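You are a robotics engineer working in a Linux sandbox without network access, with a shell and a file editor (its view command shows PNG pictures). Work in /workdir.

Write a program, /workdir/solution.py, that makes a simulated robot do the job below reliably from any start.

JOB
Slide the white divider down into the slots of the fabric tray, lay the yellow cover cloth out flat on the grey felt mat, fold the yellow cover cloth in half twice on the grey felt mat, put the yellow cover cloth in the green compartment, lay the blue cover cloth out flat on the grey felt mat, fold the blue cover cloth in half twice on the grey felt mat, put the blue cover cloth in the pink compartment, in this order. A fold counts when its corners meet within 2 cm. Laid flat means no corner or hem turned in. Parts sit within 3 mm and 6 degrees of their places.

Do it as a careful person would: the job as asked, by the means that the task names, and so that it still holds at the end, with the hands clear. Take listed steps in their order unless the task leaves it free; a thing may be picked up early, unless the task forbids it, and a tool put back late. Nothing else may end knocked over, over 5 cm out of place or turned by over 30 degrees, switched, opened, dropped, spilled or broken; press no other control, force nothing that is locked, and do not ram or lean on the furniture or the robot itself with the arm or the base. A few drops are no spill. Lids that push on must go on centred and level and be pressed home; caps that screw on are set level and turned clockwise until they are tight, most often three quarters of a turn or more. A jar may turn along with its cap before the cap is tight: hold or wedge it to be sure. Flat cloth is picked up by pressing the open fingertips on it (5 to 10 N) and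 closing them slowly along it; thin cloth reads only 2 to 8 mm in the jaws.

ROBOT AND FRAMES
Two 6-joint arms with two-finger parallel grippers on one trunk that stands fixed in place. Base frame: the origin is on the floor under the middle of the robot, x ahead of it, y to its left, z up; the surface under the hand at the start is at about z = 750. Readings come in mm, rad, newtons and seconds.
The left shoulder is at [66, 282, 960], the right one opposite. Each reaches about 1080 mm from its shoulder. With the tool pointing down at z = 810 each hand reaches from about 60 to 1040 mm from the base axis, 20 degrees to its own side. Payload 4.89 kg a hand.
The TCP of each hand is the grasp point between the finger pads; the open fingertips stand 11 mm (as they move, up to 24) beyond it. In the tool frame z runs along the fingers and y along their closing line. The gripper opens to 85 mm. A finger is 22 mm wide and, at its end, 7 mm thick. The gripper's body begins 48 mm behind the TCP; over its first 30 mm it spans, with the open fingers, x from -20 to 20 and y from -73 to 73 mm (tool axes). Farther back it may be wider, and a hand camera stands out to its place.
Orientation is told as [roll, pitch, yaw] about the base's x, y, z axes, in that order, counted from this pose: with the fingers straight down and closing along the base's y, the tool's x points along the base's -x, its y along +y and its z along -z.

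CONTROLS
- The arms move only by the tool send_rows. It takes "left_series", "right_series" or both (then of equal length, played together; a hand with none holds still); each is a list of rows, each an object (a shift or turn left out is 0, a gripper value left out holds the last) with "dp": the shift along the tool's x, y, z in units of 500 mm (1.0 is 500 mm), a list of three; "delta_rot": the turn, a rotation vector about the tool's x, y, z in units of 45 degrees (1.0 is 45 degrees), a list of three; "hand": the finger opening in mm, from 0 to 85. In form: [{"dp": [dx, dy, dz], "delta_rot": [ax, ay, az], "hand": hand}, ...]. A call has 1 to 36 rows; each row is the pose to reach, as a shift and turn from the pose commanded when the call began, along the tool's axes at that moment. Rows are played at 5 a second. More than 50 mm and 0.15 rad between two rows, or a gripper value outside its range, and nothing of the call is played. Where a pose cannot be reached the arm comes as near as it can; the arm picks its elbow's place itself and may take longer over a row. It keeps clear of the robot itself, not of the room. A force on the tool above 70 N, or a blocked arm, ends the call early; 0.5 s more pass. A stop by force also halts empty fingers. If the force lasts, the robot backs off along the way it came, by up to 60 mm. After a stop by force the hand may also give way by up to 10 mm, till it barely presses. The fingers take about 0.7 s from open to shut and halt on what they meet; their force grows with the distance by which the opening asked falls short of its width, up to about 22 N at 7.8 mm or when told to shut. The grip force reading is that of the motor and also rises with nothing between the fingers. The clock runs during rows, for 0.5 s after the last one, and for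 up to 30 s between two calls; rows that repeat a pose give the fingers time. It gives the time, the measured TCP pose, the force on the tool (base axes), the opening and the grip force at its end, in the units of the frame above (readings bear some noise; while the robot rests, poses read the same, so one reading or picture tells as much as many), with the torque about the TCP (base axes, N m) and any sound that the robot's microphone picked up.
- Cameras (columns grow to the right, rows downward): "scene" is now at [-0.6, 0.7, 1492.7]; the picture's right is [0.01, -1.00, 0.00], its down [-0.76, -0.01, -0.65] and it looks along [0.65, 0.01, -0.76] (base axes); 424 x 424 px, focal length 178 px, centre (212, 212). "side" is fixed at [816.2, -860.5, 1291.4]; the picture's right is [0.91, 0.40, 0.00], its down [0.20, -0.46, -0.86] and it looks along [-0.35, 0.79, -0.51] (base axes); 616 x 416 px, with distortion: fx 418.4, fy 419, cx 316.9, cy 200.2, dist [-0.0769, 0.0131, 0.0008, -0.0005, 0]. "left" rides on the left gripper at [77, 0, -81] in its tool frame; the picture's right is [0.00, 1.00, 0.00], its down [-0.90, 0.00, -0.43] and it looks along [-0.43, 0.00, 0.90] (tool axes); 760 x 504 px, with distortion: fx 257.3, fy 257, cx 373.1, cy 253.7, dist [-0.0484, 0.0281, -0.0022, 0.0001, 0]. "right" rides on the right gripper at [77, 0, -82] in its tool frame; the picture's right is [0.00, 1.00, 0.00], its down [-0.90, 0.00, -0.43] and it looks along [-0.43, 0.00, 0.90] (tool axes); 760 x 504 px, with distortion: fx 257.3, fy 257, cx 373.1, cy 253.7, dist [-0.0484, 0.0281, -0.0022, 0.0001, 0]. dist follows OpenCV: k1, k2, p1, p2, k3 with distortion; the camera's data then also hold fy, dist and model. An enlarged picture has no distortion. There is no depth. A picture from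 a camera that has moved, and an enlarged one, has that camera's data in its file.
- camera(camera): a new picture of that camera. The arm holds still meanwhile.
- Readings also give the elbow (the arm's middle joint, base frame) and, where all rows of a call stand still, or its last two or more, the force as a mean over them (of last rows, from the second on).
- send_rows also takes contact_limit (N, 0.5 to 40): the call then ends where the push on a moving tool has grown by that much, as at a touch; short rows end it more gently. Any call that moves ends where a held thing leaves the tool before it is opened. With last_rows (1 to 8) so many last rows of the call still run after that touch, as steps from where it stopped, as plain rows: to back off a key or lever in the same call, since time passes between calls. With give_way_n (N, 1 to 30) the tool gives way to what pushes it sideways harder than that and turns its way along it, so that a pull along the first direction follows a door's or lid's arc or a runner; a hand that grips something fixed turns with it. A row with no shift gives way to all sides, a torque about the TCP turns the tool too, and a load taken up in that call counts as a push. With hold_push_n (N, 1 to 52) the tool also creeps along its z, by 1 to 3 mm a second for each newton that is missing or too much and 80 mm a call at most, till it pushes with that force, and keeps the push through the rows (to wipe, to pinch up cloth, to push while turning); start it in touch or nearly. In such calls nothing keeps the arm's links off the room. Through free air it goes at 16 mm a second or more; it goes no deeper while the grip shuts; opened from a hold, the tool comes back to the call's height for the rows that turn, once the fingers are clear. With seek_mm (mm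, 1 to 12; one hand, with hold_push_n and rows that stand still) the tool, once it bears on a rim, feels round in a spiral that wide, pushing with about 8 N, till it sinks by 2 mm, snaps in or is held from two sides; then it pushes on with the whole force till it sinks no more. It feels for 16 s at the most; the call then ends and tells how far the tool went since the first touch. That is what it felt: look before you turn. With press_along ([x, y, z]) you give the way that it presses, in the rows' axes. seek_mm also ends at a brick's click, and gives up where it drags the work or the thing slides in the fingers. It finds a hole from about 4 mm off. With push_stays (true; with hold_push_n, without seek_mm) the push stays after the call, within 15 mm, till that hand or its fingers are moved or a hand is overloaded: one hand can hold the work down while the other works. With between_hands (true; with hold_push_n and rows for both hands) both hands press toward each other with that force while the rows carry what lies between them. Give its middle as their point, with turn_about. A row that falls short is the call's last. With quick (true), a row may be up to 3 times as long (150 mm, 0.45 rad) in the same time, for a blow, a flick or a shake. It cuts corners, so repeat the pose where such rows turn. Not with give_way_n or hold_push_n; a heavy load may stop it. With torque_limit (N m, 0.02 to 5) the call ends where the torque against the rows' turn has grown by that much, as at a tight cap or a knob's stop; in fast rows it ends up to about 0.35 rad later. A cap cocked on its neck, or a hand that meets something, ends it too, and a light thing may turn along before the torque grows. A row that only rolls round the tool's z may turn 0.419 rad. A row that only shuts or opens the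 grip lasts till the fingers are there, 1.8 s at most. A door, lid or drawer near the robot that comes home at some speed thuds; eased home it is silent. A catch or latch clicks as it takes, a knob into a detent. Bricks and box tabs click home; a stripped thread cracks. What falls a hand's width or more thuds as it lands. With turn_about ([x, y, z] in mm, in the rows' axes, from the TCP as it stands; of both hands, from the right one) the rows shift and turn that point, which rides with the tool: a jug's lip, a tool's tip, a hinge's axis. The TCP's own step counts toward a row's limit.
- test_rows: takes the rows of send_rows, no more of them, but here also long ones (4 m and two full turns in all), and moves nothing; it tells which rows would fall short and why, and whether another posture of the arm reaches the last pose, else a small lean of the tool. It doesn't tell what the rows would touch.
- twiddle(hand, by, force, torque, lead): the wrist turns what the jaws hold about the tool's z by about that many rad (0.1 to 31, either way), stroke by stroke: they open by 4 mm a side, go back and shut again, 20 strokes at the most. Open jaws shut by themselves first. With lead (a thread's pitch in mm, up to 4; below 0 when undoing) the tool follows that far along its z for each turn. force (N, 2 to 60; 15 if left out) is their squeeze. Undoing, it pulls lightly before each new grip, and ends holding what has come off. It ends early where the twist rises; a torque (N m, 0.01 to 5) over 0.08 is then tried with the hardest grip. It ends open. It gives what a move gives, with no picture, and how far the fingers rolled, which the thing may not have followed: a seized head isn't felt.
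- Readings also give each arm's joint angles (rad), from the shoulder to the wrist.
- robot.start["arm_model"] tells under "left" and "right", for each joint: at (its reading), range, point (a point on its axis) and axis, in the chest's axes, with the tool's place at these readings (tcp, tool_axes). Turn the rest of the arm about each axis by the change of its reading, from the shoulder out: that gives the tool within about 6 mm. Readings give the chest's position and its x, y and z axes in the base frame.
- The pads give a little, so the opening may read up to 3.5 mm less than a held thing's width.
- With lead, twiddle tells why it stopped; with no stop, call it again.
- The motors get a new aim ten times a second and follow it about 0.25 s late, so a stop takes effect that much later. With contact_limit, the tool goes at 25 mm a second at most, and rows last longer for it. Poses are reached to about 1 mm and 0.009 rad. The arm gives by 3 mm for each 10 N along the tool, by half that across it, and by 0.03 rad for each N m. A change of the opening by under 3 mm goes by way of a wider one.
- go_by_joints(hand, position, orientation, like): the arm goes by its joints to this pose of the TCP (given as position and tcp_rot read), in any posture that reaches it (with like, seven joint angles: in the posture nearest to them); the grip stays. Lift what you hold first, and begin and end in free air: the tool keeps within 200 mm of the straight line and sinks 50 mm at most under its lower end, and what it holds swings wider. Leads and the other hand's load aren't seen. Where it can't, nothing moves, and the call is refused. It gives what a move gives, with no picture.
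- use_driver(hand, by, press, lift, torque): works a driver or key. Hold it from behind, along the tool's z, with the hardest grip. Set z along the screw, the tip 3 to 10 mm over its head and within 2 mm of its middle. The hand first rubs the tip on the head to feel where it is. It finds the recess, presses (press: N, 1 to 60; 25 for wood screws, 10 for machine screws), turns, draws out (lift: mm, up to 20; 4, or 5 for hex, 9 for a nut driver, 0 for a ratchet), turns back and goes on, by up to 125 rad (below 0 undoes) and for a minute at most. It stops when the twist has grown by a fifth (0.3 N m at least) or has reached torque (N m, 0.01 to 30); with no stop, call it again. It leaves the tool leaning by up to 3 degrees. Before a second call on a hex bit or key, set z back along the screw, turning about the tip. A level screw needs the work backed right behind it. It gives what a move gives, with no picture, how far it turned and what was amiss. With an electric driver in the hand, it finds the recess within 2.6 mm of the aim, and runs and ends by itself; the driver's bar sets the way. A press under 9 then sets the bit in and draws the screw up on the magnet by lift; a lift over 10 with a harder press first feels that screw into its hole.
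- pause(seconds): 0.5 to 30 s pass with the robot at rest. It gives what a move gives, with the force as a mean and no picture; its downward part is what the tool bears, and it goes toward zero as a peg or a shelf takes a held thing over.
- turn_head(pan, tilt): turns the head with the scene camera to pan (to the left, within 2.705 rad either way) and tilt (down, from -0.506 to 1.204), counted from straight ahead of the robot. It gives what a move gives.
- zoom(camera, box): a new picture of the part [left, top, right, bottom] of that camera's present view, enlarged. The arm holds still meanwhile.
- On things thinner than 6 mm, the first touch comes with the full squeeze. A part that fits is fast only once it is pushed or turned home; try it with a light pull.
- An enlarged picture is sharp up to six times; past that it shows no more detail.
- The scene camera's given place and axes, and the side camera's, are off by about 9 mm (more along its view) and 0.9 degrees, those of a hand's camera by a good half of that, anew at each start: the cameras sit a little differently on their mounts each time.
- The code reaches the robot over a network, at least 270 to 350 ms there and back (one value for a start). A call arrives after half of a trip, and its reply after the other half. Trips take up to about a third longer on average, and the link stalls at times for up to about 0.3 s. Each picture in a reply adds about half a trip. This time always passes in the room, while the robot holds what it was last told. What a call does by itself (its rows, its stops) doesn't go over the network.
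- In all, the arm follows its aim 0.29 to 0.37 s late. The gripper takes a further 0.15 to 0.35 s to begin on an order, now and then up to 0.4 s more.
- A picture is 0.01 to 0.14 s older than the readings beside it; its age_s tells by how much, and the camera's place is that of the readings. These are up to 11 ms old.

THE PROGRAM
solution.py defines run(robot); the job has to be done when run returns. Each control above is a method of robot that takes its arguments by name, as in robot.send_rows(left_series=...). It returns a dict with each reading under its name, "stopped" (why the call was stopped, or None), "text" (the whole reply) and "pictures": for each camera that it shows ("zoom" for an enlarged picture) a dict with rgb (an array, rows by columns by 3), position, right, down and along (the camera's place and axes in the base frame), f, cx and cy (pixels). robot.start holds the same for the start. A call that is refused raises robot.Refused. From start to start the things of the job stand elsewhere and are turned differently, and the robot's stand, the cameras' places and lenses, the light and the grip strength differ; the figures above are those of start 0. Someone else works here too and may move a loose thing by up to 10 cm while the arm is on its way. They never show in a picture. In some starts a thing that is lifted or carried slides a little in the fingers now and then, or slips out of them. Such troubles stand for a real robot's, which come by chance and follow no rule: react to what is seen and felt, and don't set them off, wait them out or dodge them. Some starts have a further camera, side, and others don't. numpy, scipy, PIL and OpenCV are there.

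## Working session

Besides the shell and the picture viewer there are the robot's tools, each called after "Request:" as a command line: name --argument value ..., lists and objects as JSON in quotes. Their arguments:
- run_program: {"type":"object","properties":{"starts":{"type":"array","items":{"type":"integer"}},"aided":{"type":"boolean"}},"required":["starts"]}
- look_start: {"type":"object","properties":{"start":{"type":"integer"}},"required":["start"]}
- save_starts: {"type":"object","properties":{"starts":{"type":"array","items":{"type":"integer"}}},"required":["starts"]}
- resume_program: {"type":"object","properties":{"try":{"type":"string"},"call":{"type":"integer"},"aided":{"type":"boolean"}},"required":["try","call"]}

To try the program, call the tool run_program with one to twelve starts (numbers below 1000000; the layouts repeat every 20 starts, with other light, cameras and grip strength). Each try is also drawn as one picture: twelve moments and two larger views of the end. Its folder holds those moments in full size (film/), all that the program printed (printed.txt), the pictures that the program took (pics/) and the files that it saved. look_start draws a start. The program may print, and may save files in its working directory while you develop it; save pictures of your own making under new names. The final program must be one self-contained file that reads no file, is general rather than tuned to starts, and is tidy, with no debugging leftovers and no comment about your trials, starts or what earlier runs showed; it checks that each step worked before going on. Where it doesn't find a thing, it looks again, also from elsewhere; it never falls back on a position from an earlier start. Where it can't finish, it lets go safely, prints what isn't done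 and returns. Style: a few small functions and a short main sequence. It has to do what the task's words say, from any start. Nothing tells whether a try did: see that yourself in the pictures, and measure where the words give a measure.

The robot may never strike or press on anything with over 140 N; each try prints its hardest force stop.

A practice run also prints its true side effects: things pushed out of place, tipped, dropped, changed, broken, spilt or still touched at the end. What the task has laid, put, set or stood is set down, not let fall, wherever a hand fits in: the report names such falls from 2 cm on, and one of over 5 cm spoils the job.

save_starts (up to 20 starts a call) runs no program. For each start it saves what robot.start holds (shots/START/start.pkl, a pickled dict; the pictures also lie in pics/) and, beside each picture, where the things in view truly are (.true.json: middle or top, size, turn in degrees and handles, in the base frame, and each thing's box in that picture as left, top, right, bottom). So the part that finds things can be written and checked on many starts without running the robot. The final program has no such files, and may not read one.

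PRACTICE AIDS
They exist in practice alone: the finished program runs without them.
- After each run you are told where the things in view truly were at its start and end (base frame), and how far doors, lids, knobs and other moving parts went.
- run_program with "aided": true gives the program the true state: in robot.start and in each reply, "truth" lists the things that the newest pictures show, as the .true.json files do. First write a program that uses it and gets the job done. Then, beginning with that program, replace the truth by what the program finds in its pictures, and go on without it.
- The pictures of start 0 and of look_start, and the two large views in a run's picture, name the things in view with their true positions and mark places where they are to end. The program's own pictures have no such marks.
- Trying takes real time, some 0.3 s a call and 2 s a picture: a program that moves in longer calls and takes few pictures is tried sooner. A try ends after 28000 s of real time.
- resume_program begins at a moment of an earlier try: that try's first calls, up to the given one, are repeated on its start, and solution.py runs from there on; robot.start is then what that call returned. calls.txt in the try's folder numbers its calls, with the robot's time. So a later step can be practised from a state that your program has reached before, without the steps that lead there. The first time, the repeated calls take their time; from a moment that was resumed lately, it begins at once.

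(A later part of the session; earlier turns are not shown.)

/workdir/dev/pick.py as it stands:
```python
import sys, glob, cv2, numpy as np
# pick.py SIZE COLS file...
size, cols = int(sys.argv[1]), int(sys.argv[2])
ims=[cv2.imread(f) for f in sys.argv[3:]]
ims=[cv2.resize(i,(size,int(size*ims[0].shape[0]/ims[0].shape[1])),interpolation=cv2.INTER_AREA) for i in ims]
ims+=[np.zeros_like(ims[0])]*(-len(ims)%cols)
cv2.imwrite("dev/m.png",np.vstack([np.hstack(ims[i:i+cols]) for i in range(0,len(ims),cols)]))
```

View /workdir/dev/m.png

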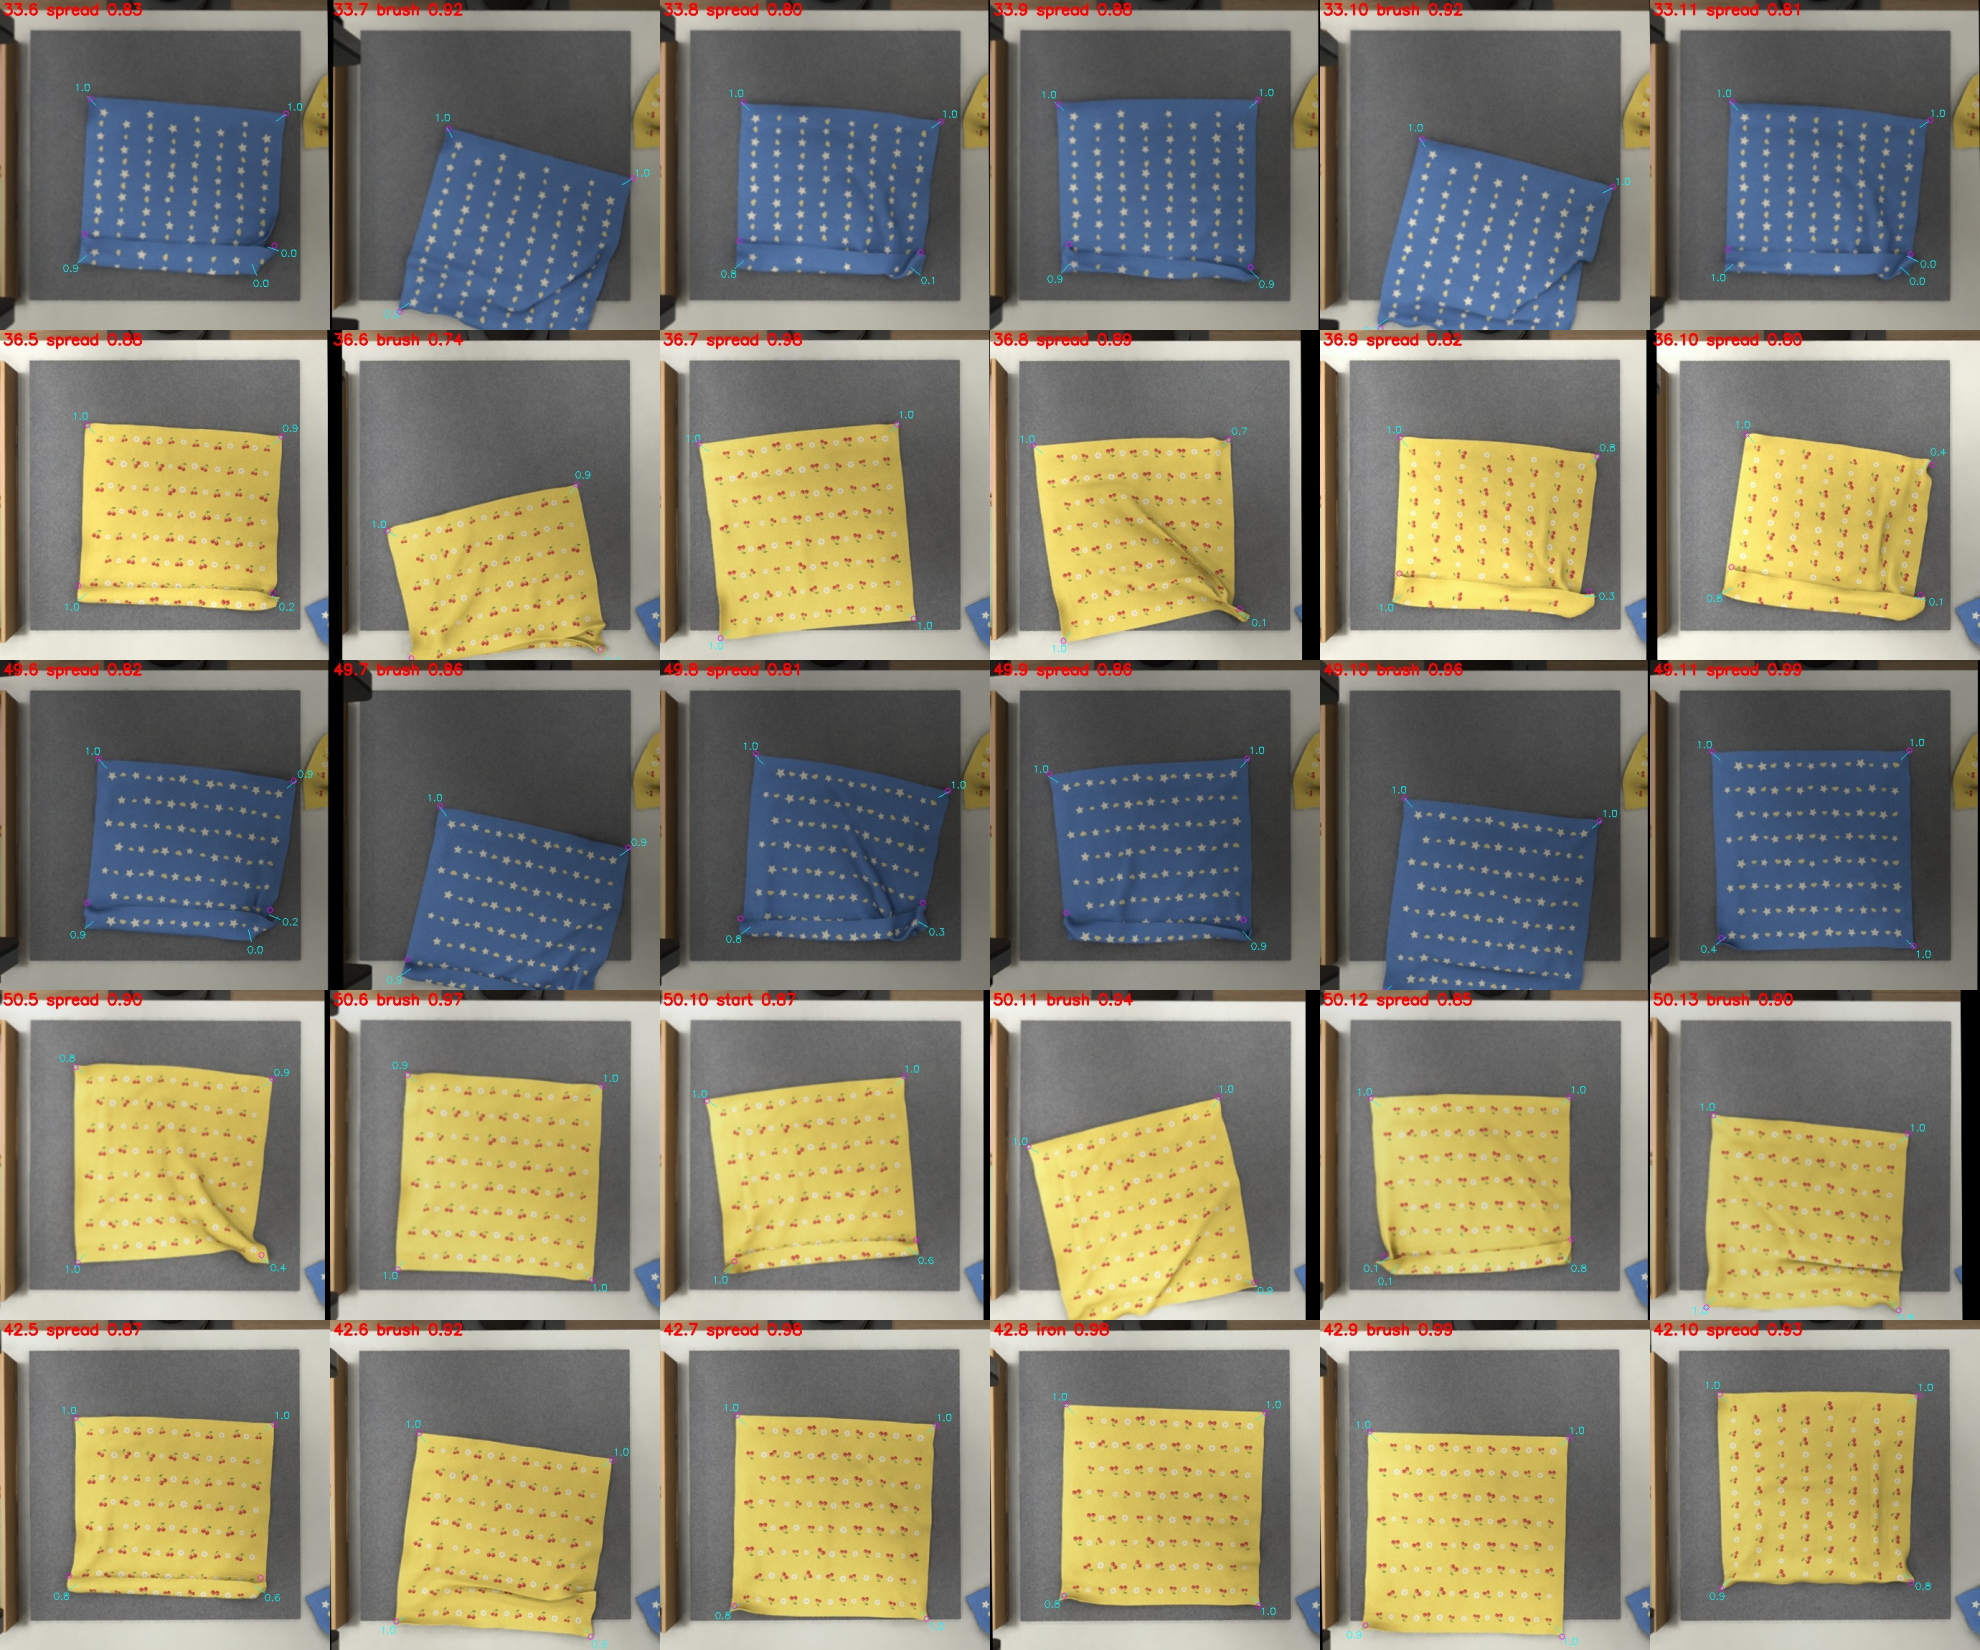

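```bash
cd /workdir; for s in 47 51; do echo "== $s"; grep -E "SEEN|PAIR|NOPLAN|MISHAP|STRETCH|PINCH" runs/126_start$s/log.txt | sed -E 's/ #[0-9]+//; s/SEEN //; s/(yellow|blue) after //; s/\| open [0-9.]+ top [0-9]+//' | cut -c1-100 | tr '\n' ';'; done; python3 dev/pick.py 330 6 runs/126_start47/v{01,02,03,04,05,06,07,08,09,10,11,12}.jpg runs/126_start51/v{06,07,08,09,10,11}.jpg runs/126_start39/v{07,08,09,10,11}.jpg
```

```text
== 47
   55 v1 start A=0.33 ;   81 PINCH draw l[791,200]y-110o60 w2.5 g17;  102 v2 draw A=0.37 ;  132 PINCH draw l[506,130]y130o60 w2.6 g5;  156 v3 draw A=0.31 ;  173 PINCH draw l[498,87]y-26o36 w2.4 g37;  197 v4 draw A=0.36 ;  219 PINCH draw l[625,122]y87o60 w2.4 g8;  242 v5 draw A=0.39 ;  261 PINCH draw l[554,92]y102o36 w2.7 g36;  283 v6 draw A=0.31 ;  310 PINCH draw l[547,132]y117o60 w3.0 g8;  333 v7 draw A=0.40 ;  338 NOPLAN [704,11] [753,-147] every row is in reach;  355 PINCH draw r[742,-136]y-46o60 w2.7 g16;  378 v8 draw A=0.42 ;  400 PINCH draw l[742,106]y50o60 w3.0 g7;  422 v9 draw A=0.38 ;  427 NOPLAN [427,63] [577,92] every row is in reach;  427 NOPLAN [577,92] [427,63] hands/walls;  443 PINCH draw r[751,-130]y-41o60 w2.2 g37;  466 v10 draw A=0.41 ;  484 PINCH draw l[723,89]y52o36 w3.6 g37;  506 v11 draw A=0.31 ;  528 PINCH draw l[476,44]y-10o60 w2.2 g15;  552 v12 draw A=0.38 ;  556 GIVEUP  |                    TOP_LAYER_PINCH if top_only else CORNER_PINCHES[misses % 3], afre;== 51
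   55 v1 start A=0.32 ;   83 PINCH draw l[802,371]y85o60 w2.5 g19;  106 v2 draw A=0.44 ;  110 PAIR [555,140] [581,-66] turn -7 over;  131 PINCH spread l[565,128]y-51o60 w2.3 g17 r[591,-54]y49o60 w5.2 g43;  137 STRETCH 177 w 2.3 5.2;  155 v3 spread A=0.29 ;  173 PINCH draw r[671,-123]y41o36 w1.0 g38;  177 MISHAP draw a grip was lost w 30.5 0.1;  189 v4 draw A=0.33 ;  208 PINCH draw r[676,-108]y-23o62 w1.5 g43;  229 v5 draw A=0.33 ;  234 PAIR [751,107] [622,-139] turn 28 keep;  253 PINCH spread l[739,96]y42o60 w1.2 g44 r[623,-123]y-96o60 w1.9 g43;  261 STRETCH 289 w 1.2 1.9;  278 v6 spread A=0.79 ;  282 PAIR [513,51] [607,-211] turn -20 over;  302 PINCH spread l[527,44]y-28o60 w1.7 g4 r[618,-183]y69o42 w1.9 g43;  308 MISHAP spread a grip was lost w 0.0 1.9;  338 v7 spread A=0.45 ;  343 PAIR [739,147] [513,37] turn 64 over;  363 PINCH spread l[742,127]y-80o62 w2.7 g7 r[529,23]y-42o62 w3.5 g10;  370 STRETCH 258 w 2.7 3.5;  388 v8 spread A=0.52 ;  393 PAIR [833,111] [857,-164] turn -5 keep;  416 PINCH spread l[819,104]y25o60 w3.6 g15 r[847,-152]y-50o60 w1.3 g43;  425 STRETCH 295 w 3.6 1.3;  442 v9 spread A=0.55 ;  446 PAIR [790,120] [802,-135] turn -3 keep;  470 PINCH spread l[775,117]y14o60 w3.0 g42 r[782,-113]y-47o42 w3.2 g17;  478 STRETCH 258 w 3.5 3.2;  495 v10 spread A=0.57 ;  500 PAIR [776,109] [554,9] turn 66 over;  518 PINCH spread l[762,100]y31o60 w4.1 g17 r[570,7]y-6o60 w3.1 g13;  525 STRETCH 226 w 3.6 3.1;  544 v11 spread A=0.55 ;  548 GIVEUP  |                    TOP_LAYER_PINCH if top_only else CORNER_PINCHES[misses % 3], afre;
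```

View /workdir/dev/m.png

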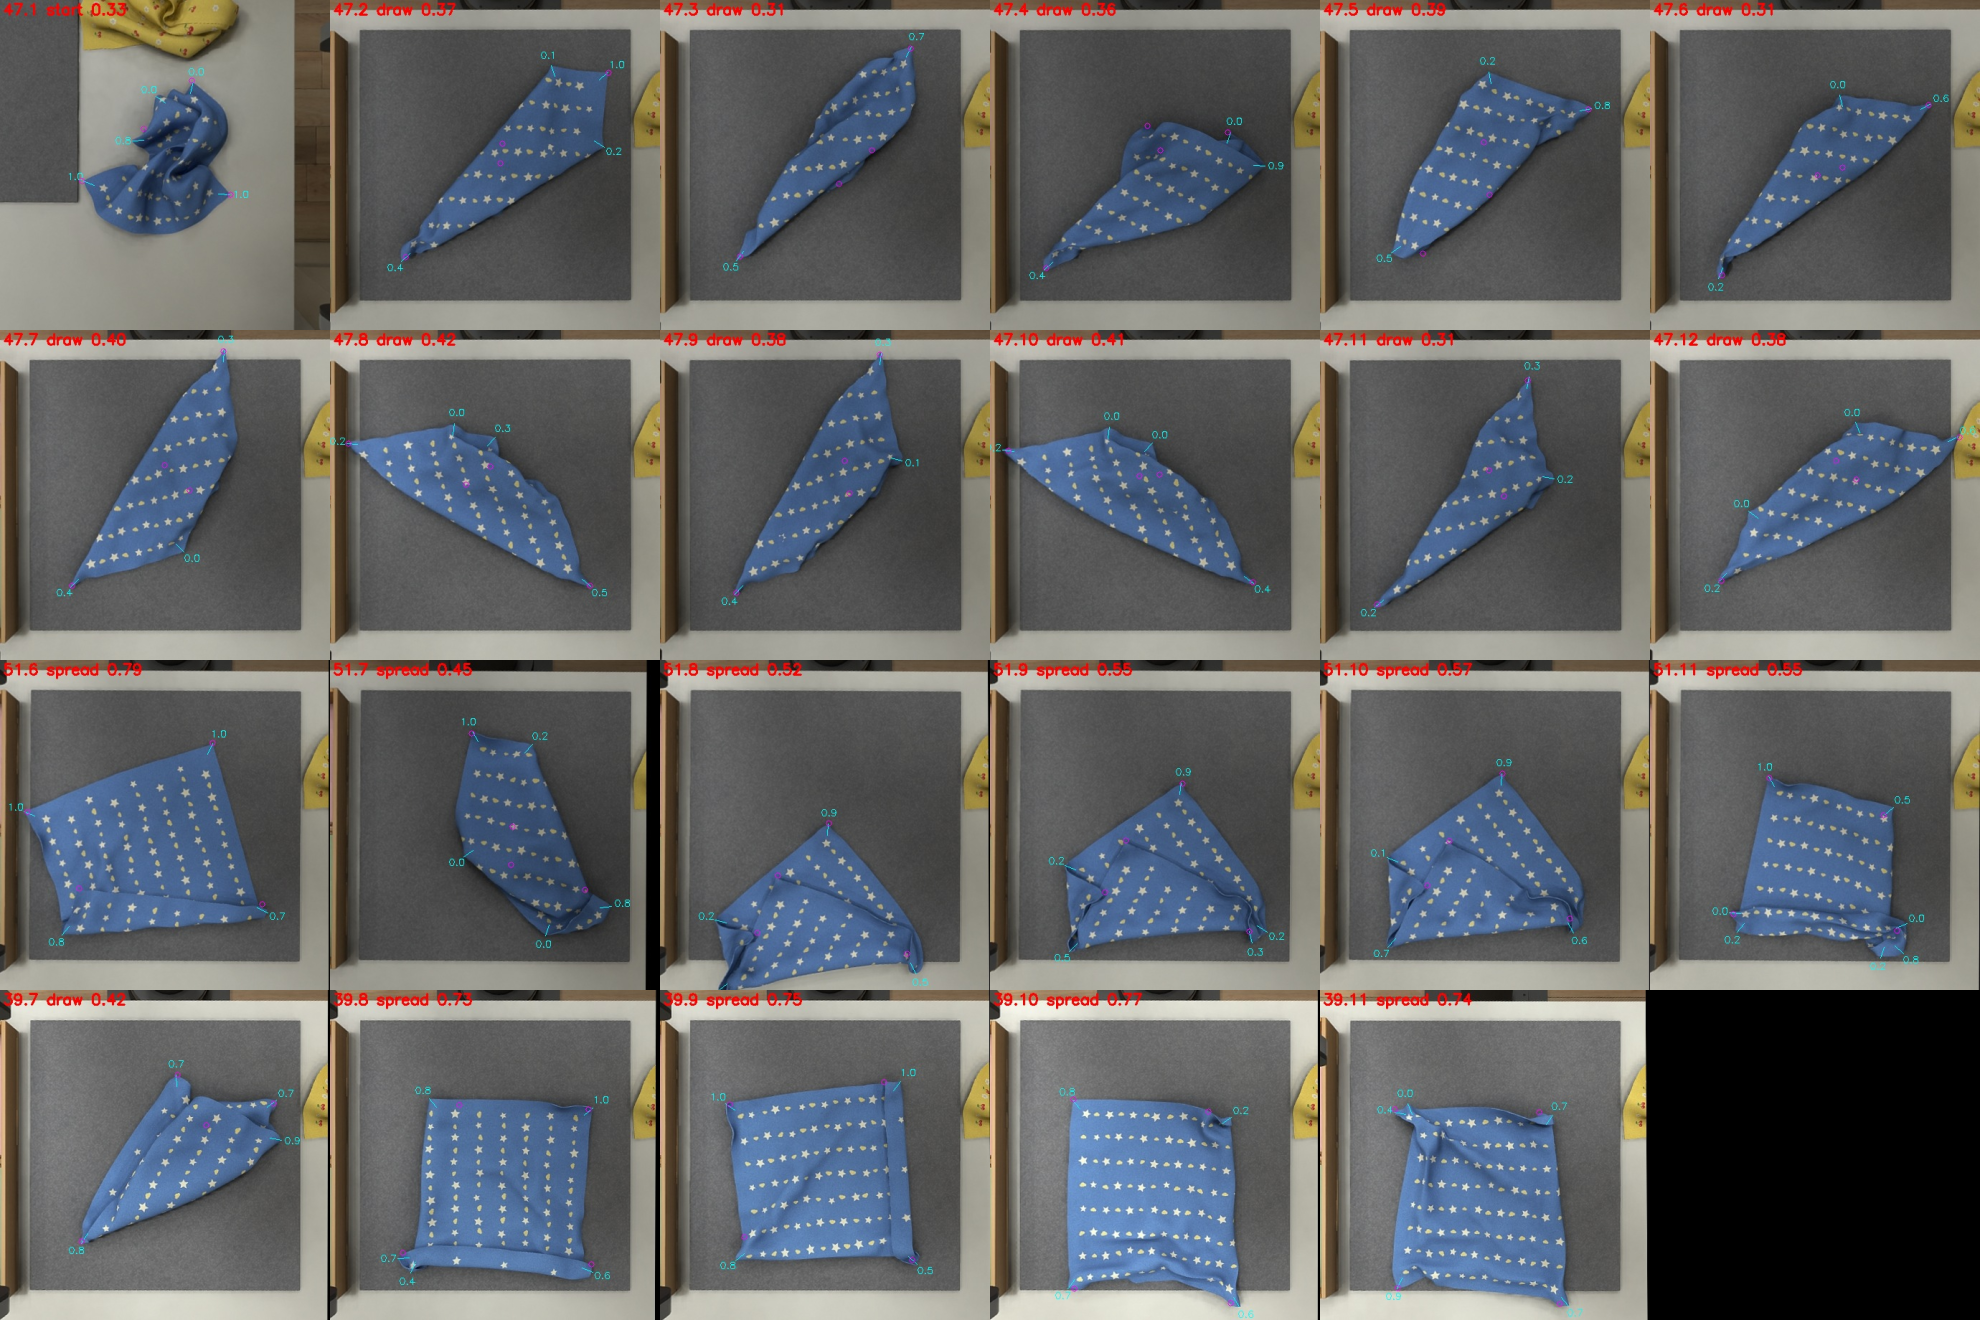

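```bash
cd /workdir && wc -l src/*.py && cat src/10_base.py && cat src/60_main.py
```

```text
  286 src/10_base.py
  252 src/20_vision.py
  251 src/30_divider.py
  418 src/40_cloth.py
  251 src/50_fold.py
   31 src/60_main.py
 1489 total
"""Fit the divider, then flatten, fold and stow the two cover cloths (mm, degrees, newtons)."""
import itertools
import re
from collections import namedtuple
from contextlib import suppress

import cv2
import numpy as np
from scipy.ndimage import binary_fill_holes, binary_opening, gaussian_filter1d, minimum_filter1d
from scipy.optimize import least_squares
from scipy.spatial.transform import Rotation

HANDS = ("left", "right")
OUTWARD = {"left": 1.0, "right": -1.0}
FINGERS_DOWN = np.diag([-1.0, 1.0, -1.0])
CAMERA_IN_TOOL = np.array([77.0, 0.0, -82.0])
CAMERA_PITCH = 25.5
YAW_LIMIT = 140.0
UP = np.array([0.0, 0.0, 1.0])
TIME_LIMIT = 1800.0


class Failed(Exception):
    """A step of the job could not be completed."""


class Mishap(Exception):
    """A move was blocked or a grip did not hold; what was being done has to be begun again."""


# ---------------------------------------------------------------- geometry

def xyz(xy, z):
    return np.array([xy[0], xy[1], z], float)


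def unit(v):
    return np.asarray(v, float) / np.linalg.norm(v)


def distance(a, b):
    return np.linalg.norm(np.subtract(a, b), axis=-1)


def heading(degrees):
    return np.array([np.cos(np.radians(degrees)), np.sin(np.radians(degrees))])


def bearing(v):
    return np.degrees(np.arctan2(v[1], v[0]))


def across(v):
    return np.array([-v[1], v[0]])


def wrap(angle, period=360.0, around=0.0):
    return (angle - around + period / 2) % period - period / 2 + around


def aim(yaw=0.0, pitch=0.0):
    """Tool angles; the fingers close along the bearing yaw + 90, the camera stands toward yaw + 180."""
    return np.array([0.0, pitch, yaw])


def tool_axes(angles):
    return Rotation.from_euler("xyz", angles, degrees=True).as_matrix() @ FINGERS_DOWN


class Pose(namedtuple("Pose", "pos angles grip", defaults=(None, None, None))):
    """A place of the TCP, tool angles and finger opening; what is None stays as it is."""

    def shifted(self, by):
        return self._replace(pos=self.pos + by)


def tip_reach(opening):
    """How far the fingertips stand beyond the TCP."""
    return float(np.interp(opening, [0, 10, 25, 40, 60, 85], [24.2, 24.4, 23.8, 22.4, 18.7, 10.7]))


def tips_at(xy, z, angles, opening=0.0):
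    """The pose that brings the middle of the fingertips to a point."""
    return Pose(xyz(xy, z) - tip_reach(opening) * tool_axes(angles)[:, 2], angles, opening)


def fingertips(pose):
    return pose.pos + tip_reach(pose.grip) * tool_axes(pose.angles)[:, 2]


def raised(poses, by):
    return {hand: pose.shifted(by * UP) for hand, pose in poses.items()}


def parked(hand):
    return Pose(np.array([580.0, OUTWARD[hand] * 340, 1020.0]), aim())


def hand_for(xy):
    return "left" if xy[1] > 0 else "right"


def other(hand):
    return HANDS[hand == "left"]


def eased(rows):
    """Shares of a move after each row, starting and ending slowly; no step exceeds 1 / rows."""
    ramp = int(min(3, rows / 2))
    count = max(1, int(np.ceil(rows)) + ramp)
    steps = np.minimum(np.minimum(np.arange(1, count + 1), np.arange(count, 0, -1)), ramp + 1)
    return np.cumsum(steps) / steps.sum()


def through(knots, rows):
    """The values for each row of an eased move that passes through the knots."""
    return np.transpose([np.interp(eased(rows), np.linspace(0, 1, len(knots)), column)
                         for column in np.transpose(knots)])


# ---------------------------------------------------------------- arms

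class Arms:
    """Moves the hands to poses in the base frame and keeps the newest readings."""

    def __init__(self, robot):
        self.robot = robot
        self.readings = robot.start
        self.commanded = {hand: self.pose(hand) for hand in HANDS}

    def pose(self, hand):
        return Pose(np.array(self.readings[hand + "_position"], float), np.degrees(self.readings[hand + "_tcp_rot"]))

    def opening(self, hand):
        return self.readings[hand + "_grip_width"]

    def holds(self, hand):
        return 0.5 < self.opening(hand) < 16

    def in_time(self):
        return self.readings["time"] < TIME_LIMIT

    def row(self, hand, pose):
        now = self.commanded[hand]
        axes = tool_axes(now.angles)
        turn = Rotation.from_matrix(axes.T @ tool_axes(pose.angles)).as_rotvec()
        row = {"dp": (axes.T @ (pose.pos - now.pos) / 500).tolist(), "delta_rot": (turn / (np.pi / 4)).tolist()}
        return row if pose.grip is None else {**row, "hand": float(pose.grip)}

    def send(self, paths, options):
        """One call of rows; gives the reason if it ended early or far from its goal."""
        series = {hand + "_series": [self.row(hand, pose) for pose in path] for hand, path in paths.items()}
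        try:
            self.readings = self.robot.send_rows(**series, **options)
        except self.robot.Refused as refusal:
            raise Mishap(str(refusal)) from refusal
        stop = self.readings["stopped"]
        for hand, path in paths.items():
            reached = self.pose(hand)
            gap = max(distance(reached.pos, path[-1].pos), 2 * distance(reached.angles, path[-1].angles))
            if gap > 15 and "out of reach" in self.readings["text"]:
                stop = stop or "a pose was out of reach"
            self.commanded[hand] = reached if stop or gap > 4 or "hold_push_n" in options else path[-1]
        return stop

    def play(self, paths, **options):
        """Plays one pose a row for each hand; tells if what the fingers felt ended it early."""
        length = max(len(path) for path in paths.values())
        paths = {hand: path + path[-1:] * (length - len(path)) for hand, path in paths.items()}
        carrying = [hand for hand, path in paths.items() if self.holds(hand) and not any(pose.grip for pose in path)]
        for first in range(0, length, 36):
            stop = self.send({hand: path[first:first + 36] for hand, path in paths.items()}, options)
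            if not all(map(self.holds, carrying)):
                raise Mishap("a grip was lost")
            if stop and "left the tool" in stop and "hold_push_n" not in options:
                row = re.search(r"row (\d+)", stop)
                return self.play_on(paths, min(first + (int(row.group(1)) if row else 36), length - 1), options)
            if stop and ("left the tool" in stop or "contact_limit" in options):
                return True
            if stop:
                raise Mishap(stop)
        return False

    def play_on(self, paths, row, options):
        """Leads from where the hands are into the paths at that row, and plays the rest."""
        lead = self.plan({hand: path[row] for hand, path in paths.items()})
        return self.play({hand: lead[hand] + path[row + 1:] for hand, path in paths.items()}, **options)

    def can_reach(self, *stages):
        series = {hand + "_series": [self.row(hand, stage[hand]) for stage in stages] for hand in stages[0]}
        return "fall short" not in self.robot.test_rows(**series)["text"]

    def plan(self, *stages, speed=200.0):
        """Eased straight moves; a stage gives each moving hand its next pose."""
        now = {hand: self.commanded[hand] for stage in stages for hand in stage}
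        paths = {hand: [] for hand in now}
        for stage in stages:
            goals = {hand: stage.get(hand, Pose()) for hand in now}
            shifts = {h: 0 * UP if g.pos is None else g.pos - now[h].pos for h, g in goals.items()}
            turns = {h: 0 * UP if g.angles is None else g.angles - now[h].angles for h, g in goals.items()}
            rows = max(max(np.linalg.norm(shifts[h]) / (speed / 5), np.linalg.norm(turns[h]) / 8) for h in now)
            for hand, (pos, angles, _) in now.items():
                paths[hand] += [Pose(pos + t * shifts[hand], angles + t * turns[hand], goals[hand].grip)
                                for t in eased(rows)]
            now = {hand: path[-1] for hand, path in paths.items()}
        return paths

    def move(self, *stages, speed=200.0, rest=0, **options):
        paths = self.plan(*stages, speed=speed)
        return self.play({hand: path + path[-1:] * rest for hand, path in paths.items()}, **options)

    def follow(self, rows, **options):
        """Plays rows that each give the moving hands their poses, and dwells on the last."""
        return self.play({hand: [row[hand] for row in rows + rows[-1:]] for hand in rows[0]}, **options)

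    def move_exactly(self, poses, within=0.8):
        """Moves there and takes out what the readings show to be left over."""
        for _ in range(4):
            self.move(poses, speed=150)
            reached = {hand: self.pose(hand) for hand in poses}
            if all(distance(reached[hand].pos, pose.pos) < within
                   and distance(reached[hand].angles, pose.angles) < within for hand, pose in poses.items()):
                return
            self.commanded.update(reached)

    def lower(self, hand, by, force=5.0):
        """Lowers a hand until it, or what it holds, touches something; tells if it did."""
        return self.move({hand: Pose(self.commanded[hand].pos - by * UP)}, speed=25, contact_limit=force)

    def let_go(self, hands, opening=30.0, back=30.0):
        """Opens the fingers, draws them back that far and takes them up as far as the arms reach."""
        self.move({hand: Pose(grip=opening) for hand in hands}, rest=3)
        clear = {hand: Pose(self.commanded[hand].pos - back * tool_axes(self.commanded[hand].angles)[:, 2])
                 for hand in hands}
        with suppress(Mishap):
            self.move(clear, raised(clear, 80 - back), speed=120)

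    def park(self):
        self.move({hand: parked(hand) for hand in HANDS})


# ---------------------------------------------------------------- cameras

class View:
    """A picture with its camera; mount holds the camera's shift and turn from its reported place."""

    def __init__(self, picture, mount=np.zeros(6), gains=np.ones(3)):
        self.rgb, self.gains = np.asarray(picture["rgb"]), np.float32(gains)
        axes = np.array([picture["right"], picture["down"], picture["along"]], float)
        self.pos = np.asarray(picture["position"], float) + axes.T @ mount[:3]
        self.axes = Rotation.from_rotvec(mount[3:]).as_matrix() @ axes
        self.focal = np.array([picture["f"], picture.get("fy", picture["f"])])
        self.centre = np.array([picture["cx"], picture["cy"]]) - 0.5
        self.dist = np.asarray(picture.get("dist", np.zeros(5)), float)

    def pixels(self, points):
        local = (np.asarray(points, float) - self.pos) @ self.axes.T
        depth = np.maximum(local[..., 2], 1e-3)
        x, y = np.clip(local[..., 0] / depth, -3, 3), np.clip(local[..., 1] / depth, -3, 3)
        k1, k2, p1, p2, k3 = self.dist
        r2 = x * x + y * y
        radial = 1 + r2 * (k1 + r2 * (k2 + r2 * k3))
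        bent = np.stack([x * radial + 2 * p1 * x * y + p2 * (r2 + 2 * x * x),
                         y * radial + 2 * p2 * x * y + p1 * (r2 + 2 * y * y)], -1)
        return bent * self.focal + self.centre

    def on_plane(self, pixels, z):
        bent = (np.asarray(pixels, float).reshape(-1, 1, 2) - self.centre) / self.focal
        straight = cv2.undistortPoints(bent, np.eye(3), self.dist).reshape(-1, 2)
        rays = np.c_[straight, np.ones(len(straight))] @ self.axes
        return self.pos[:2] + rays[:, :2] * ((z - self.pos[2]) / rays[:, 2:])

    def shows(self, places, z):
        at = self.pixels(np.c_[places, np.full(len(places), z)])
        return bool(np.all((at > 4) & (at < np.array(self.rgb.shape[1::-1]) - 5)))

    def colours(self, points):
        """The colours seen at a grid of points; black where they lie outside the picture."""
        at = self.pixels(points).astype(np.float32)
        return cv2.remap(self.rgb.astype(np.float32), at[..., 0], at[..., 1], cv2.INTER_LINEAR) * self.gains


def camera_over(xy, z, yaw=0.0, tilt=0.0, grip=None):
    """The tool pose whose camera, at height z over xy, looks down, tilted by that much."""
    angles = aim(yaw, CAMERA_PITCH + tilt)
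    return Pose(xyz(xy, z) - tool_axes(angles) @ CAMERA_IN_TOOL, angles, grip)


# ---------------------------------------------------------------- the job

CLOTHS = {"yellow": "green", "blue": "pink"}


def give_up(arms):
    """Sets down what the hands hold, where they stand, and takes them clear."""
    with suppress(Mishap):
        for hand in filter(arms.holds, HANDS):
            arms.move({hand: Pose(xyz(arms.commanded[hand].pos, TABLE.z + 35))}, speed=60, contact_limit=4)
    with suppress(Mishap):
        arms.let_go(HANDS)
        arms.park()


def run(robot):
    arms = Arms(robot)
    to_do = ["divider in the tray"] + [f"{colour} cloth in the {name} compartment" for colour, name in CLOTHS.items()]
    try:
        eyes = Eyes(arms)
        tray = fit_divider(arms, eyes)
        to_do.pop(0)
        for colour, compartment in CLOTHS.items():
            tray = put_away(arms, eyes, tray, colour, compartment)
            to_do.pop(0)
        arms.park()
    except (Failed, Mishap, robot.Refused) as trouble:
        give_up(arms)
        print(f"Stopped: {trouble}. Not done: {'; '.join(to_do) or 'nothing'}.")
```

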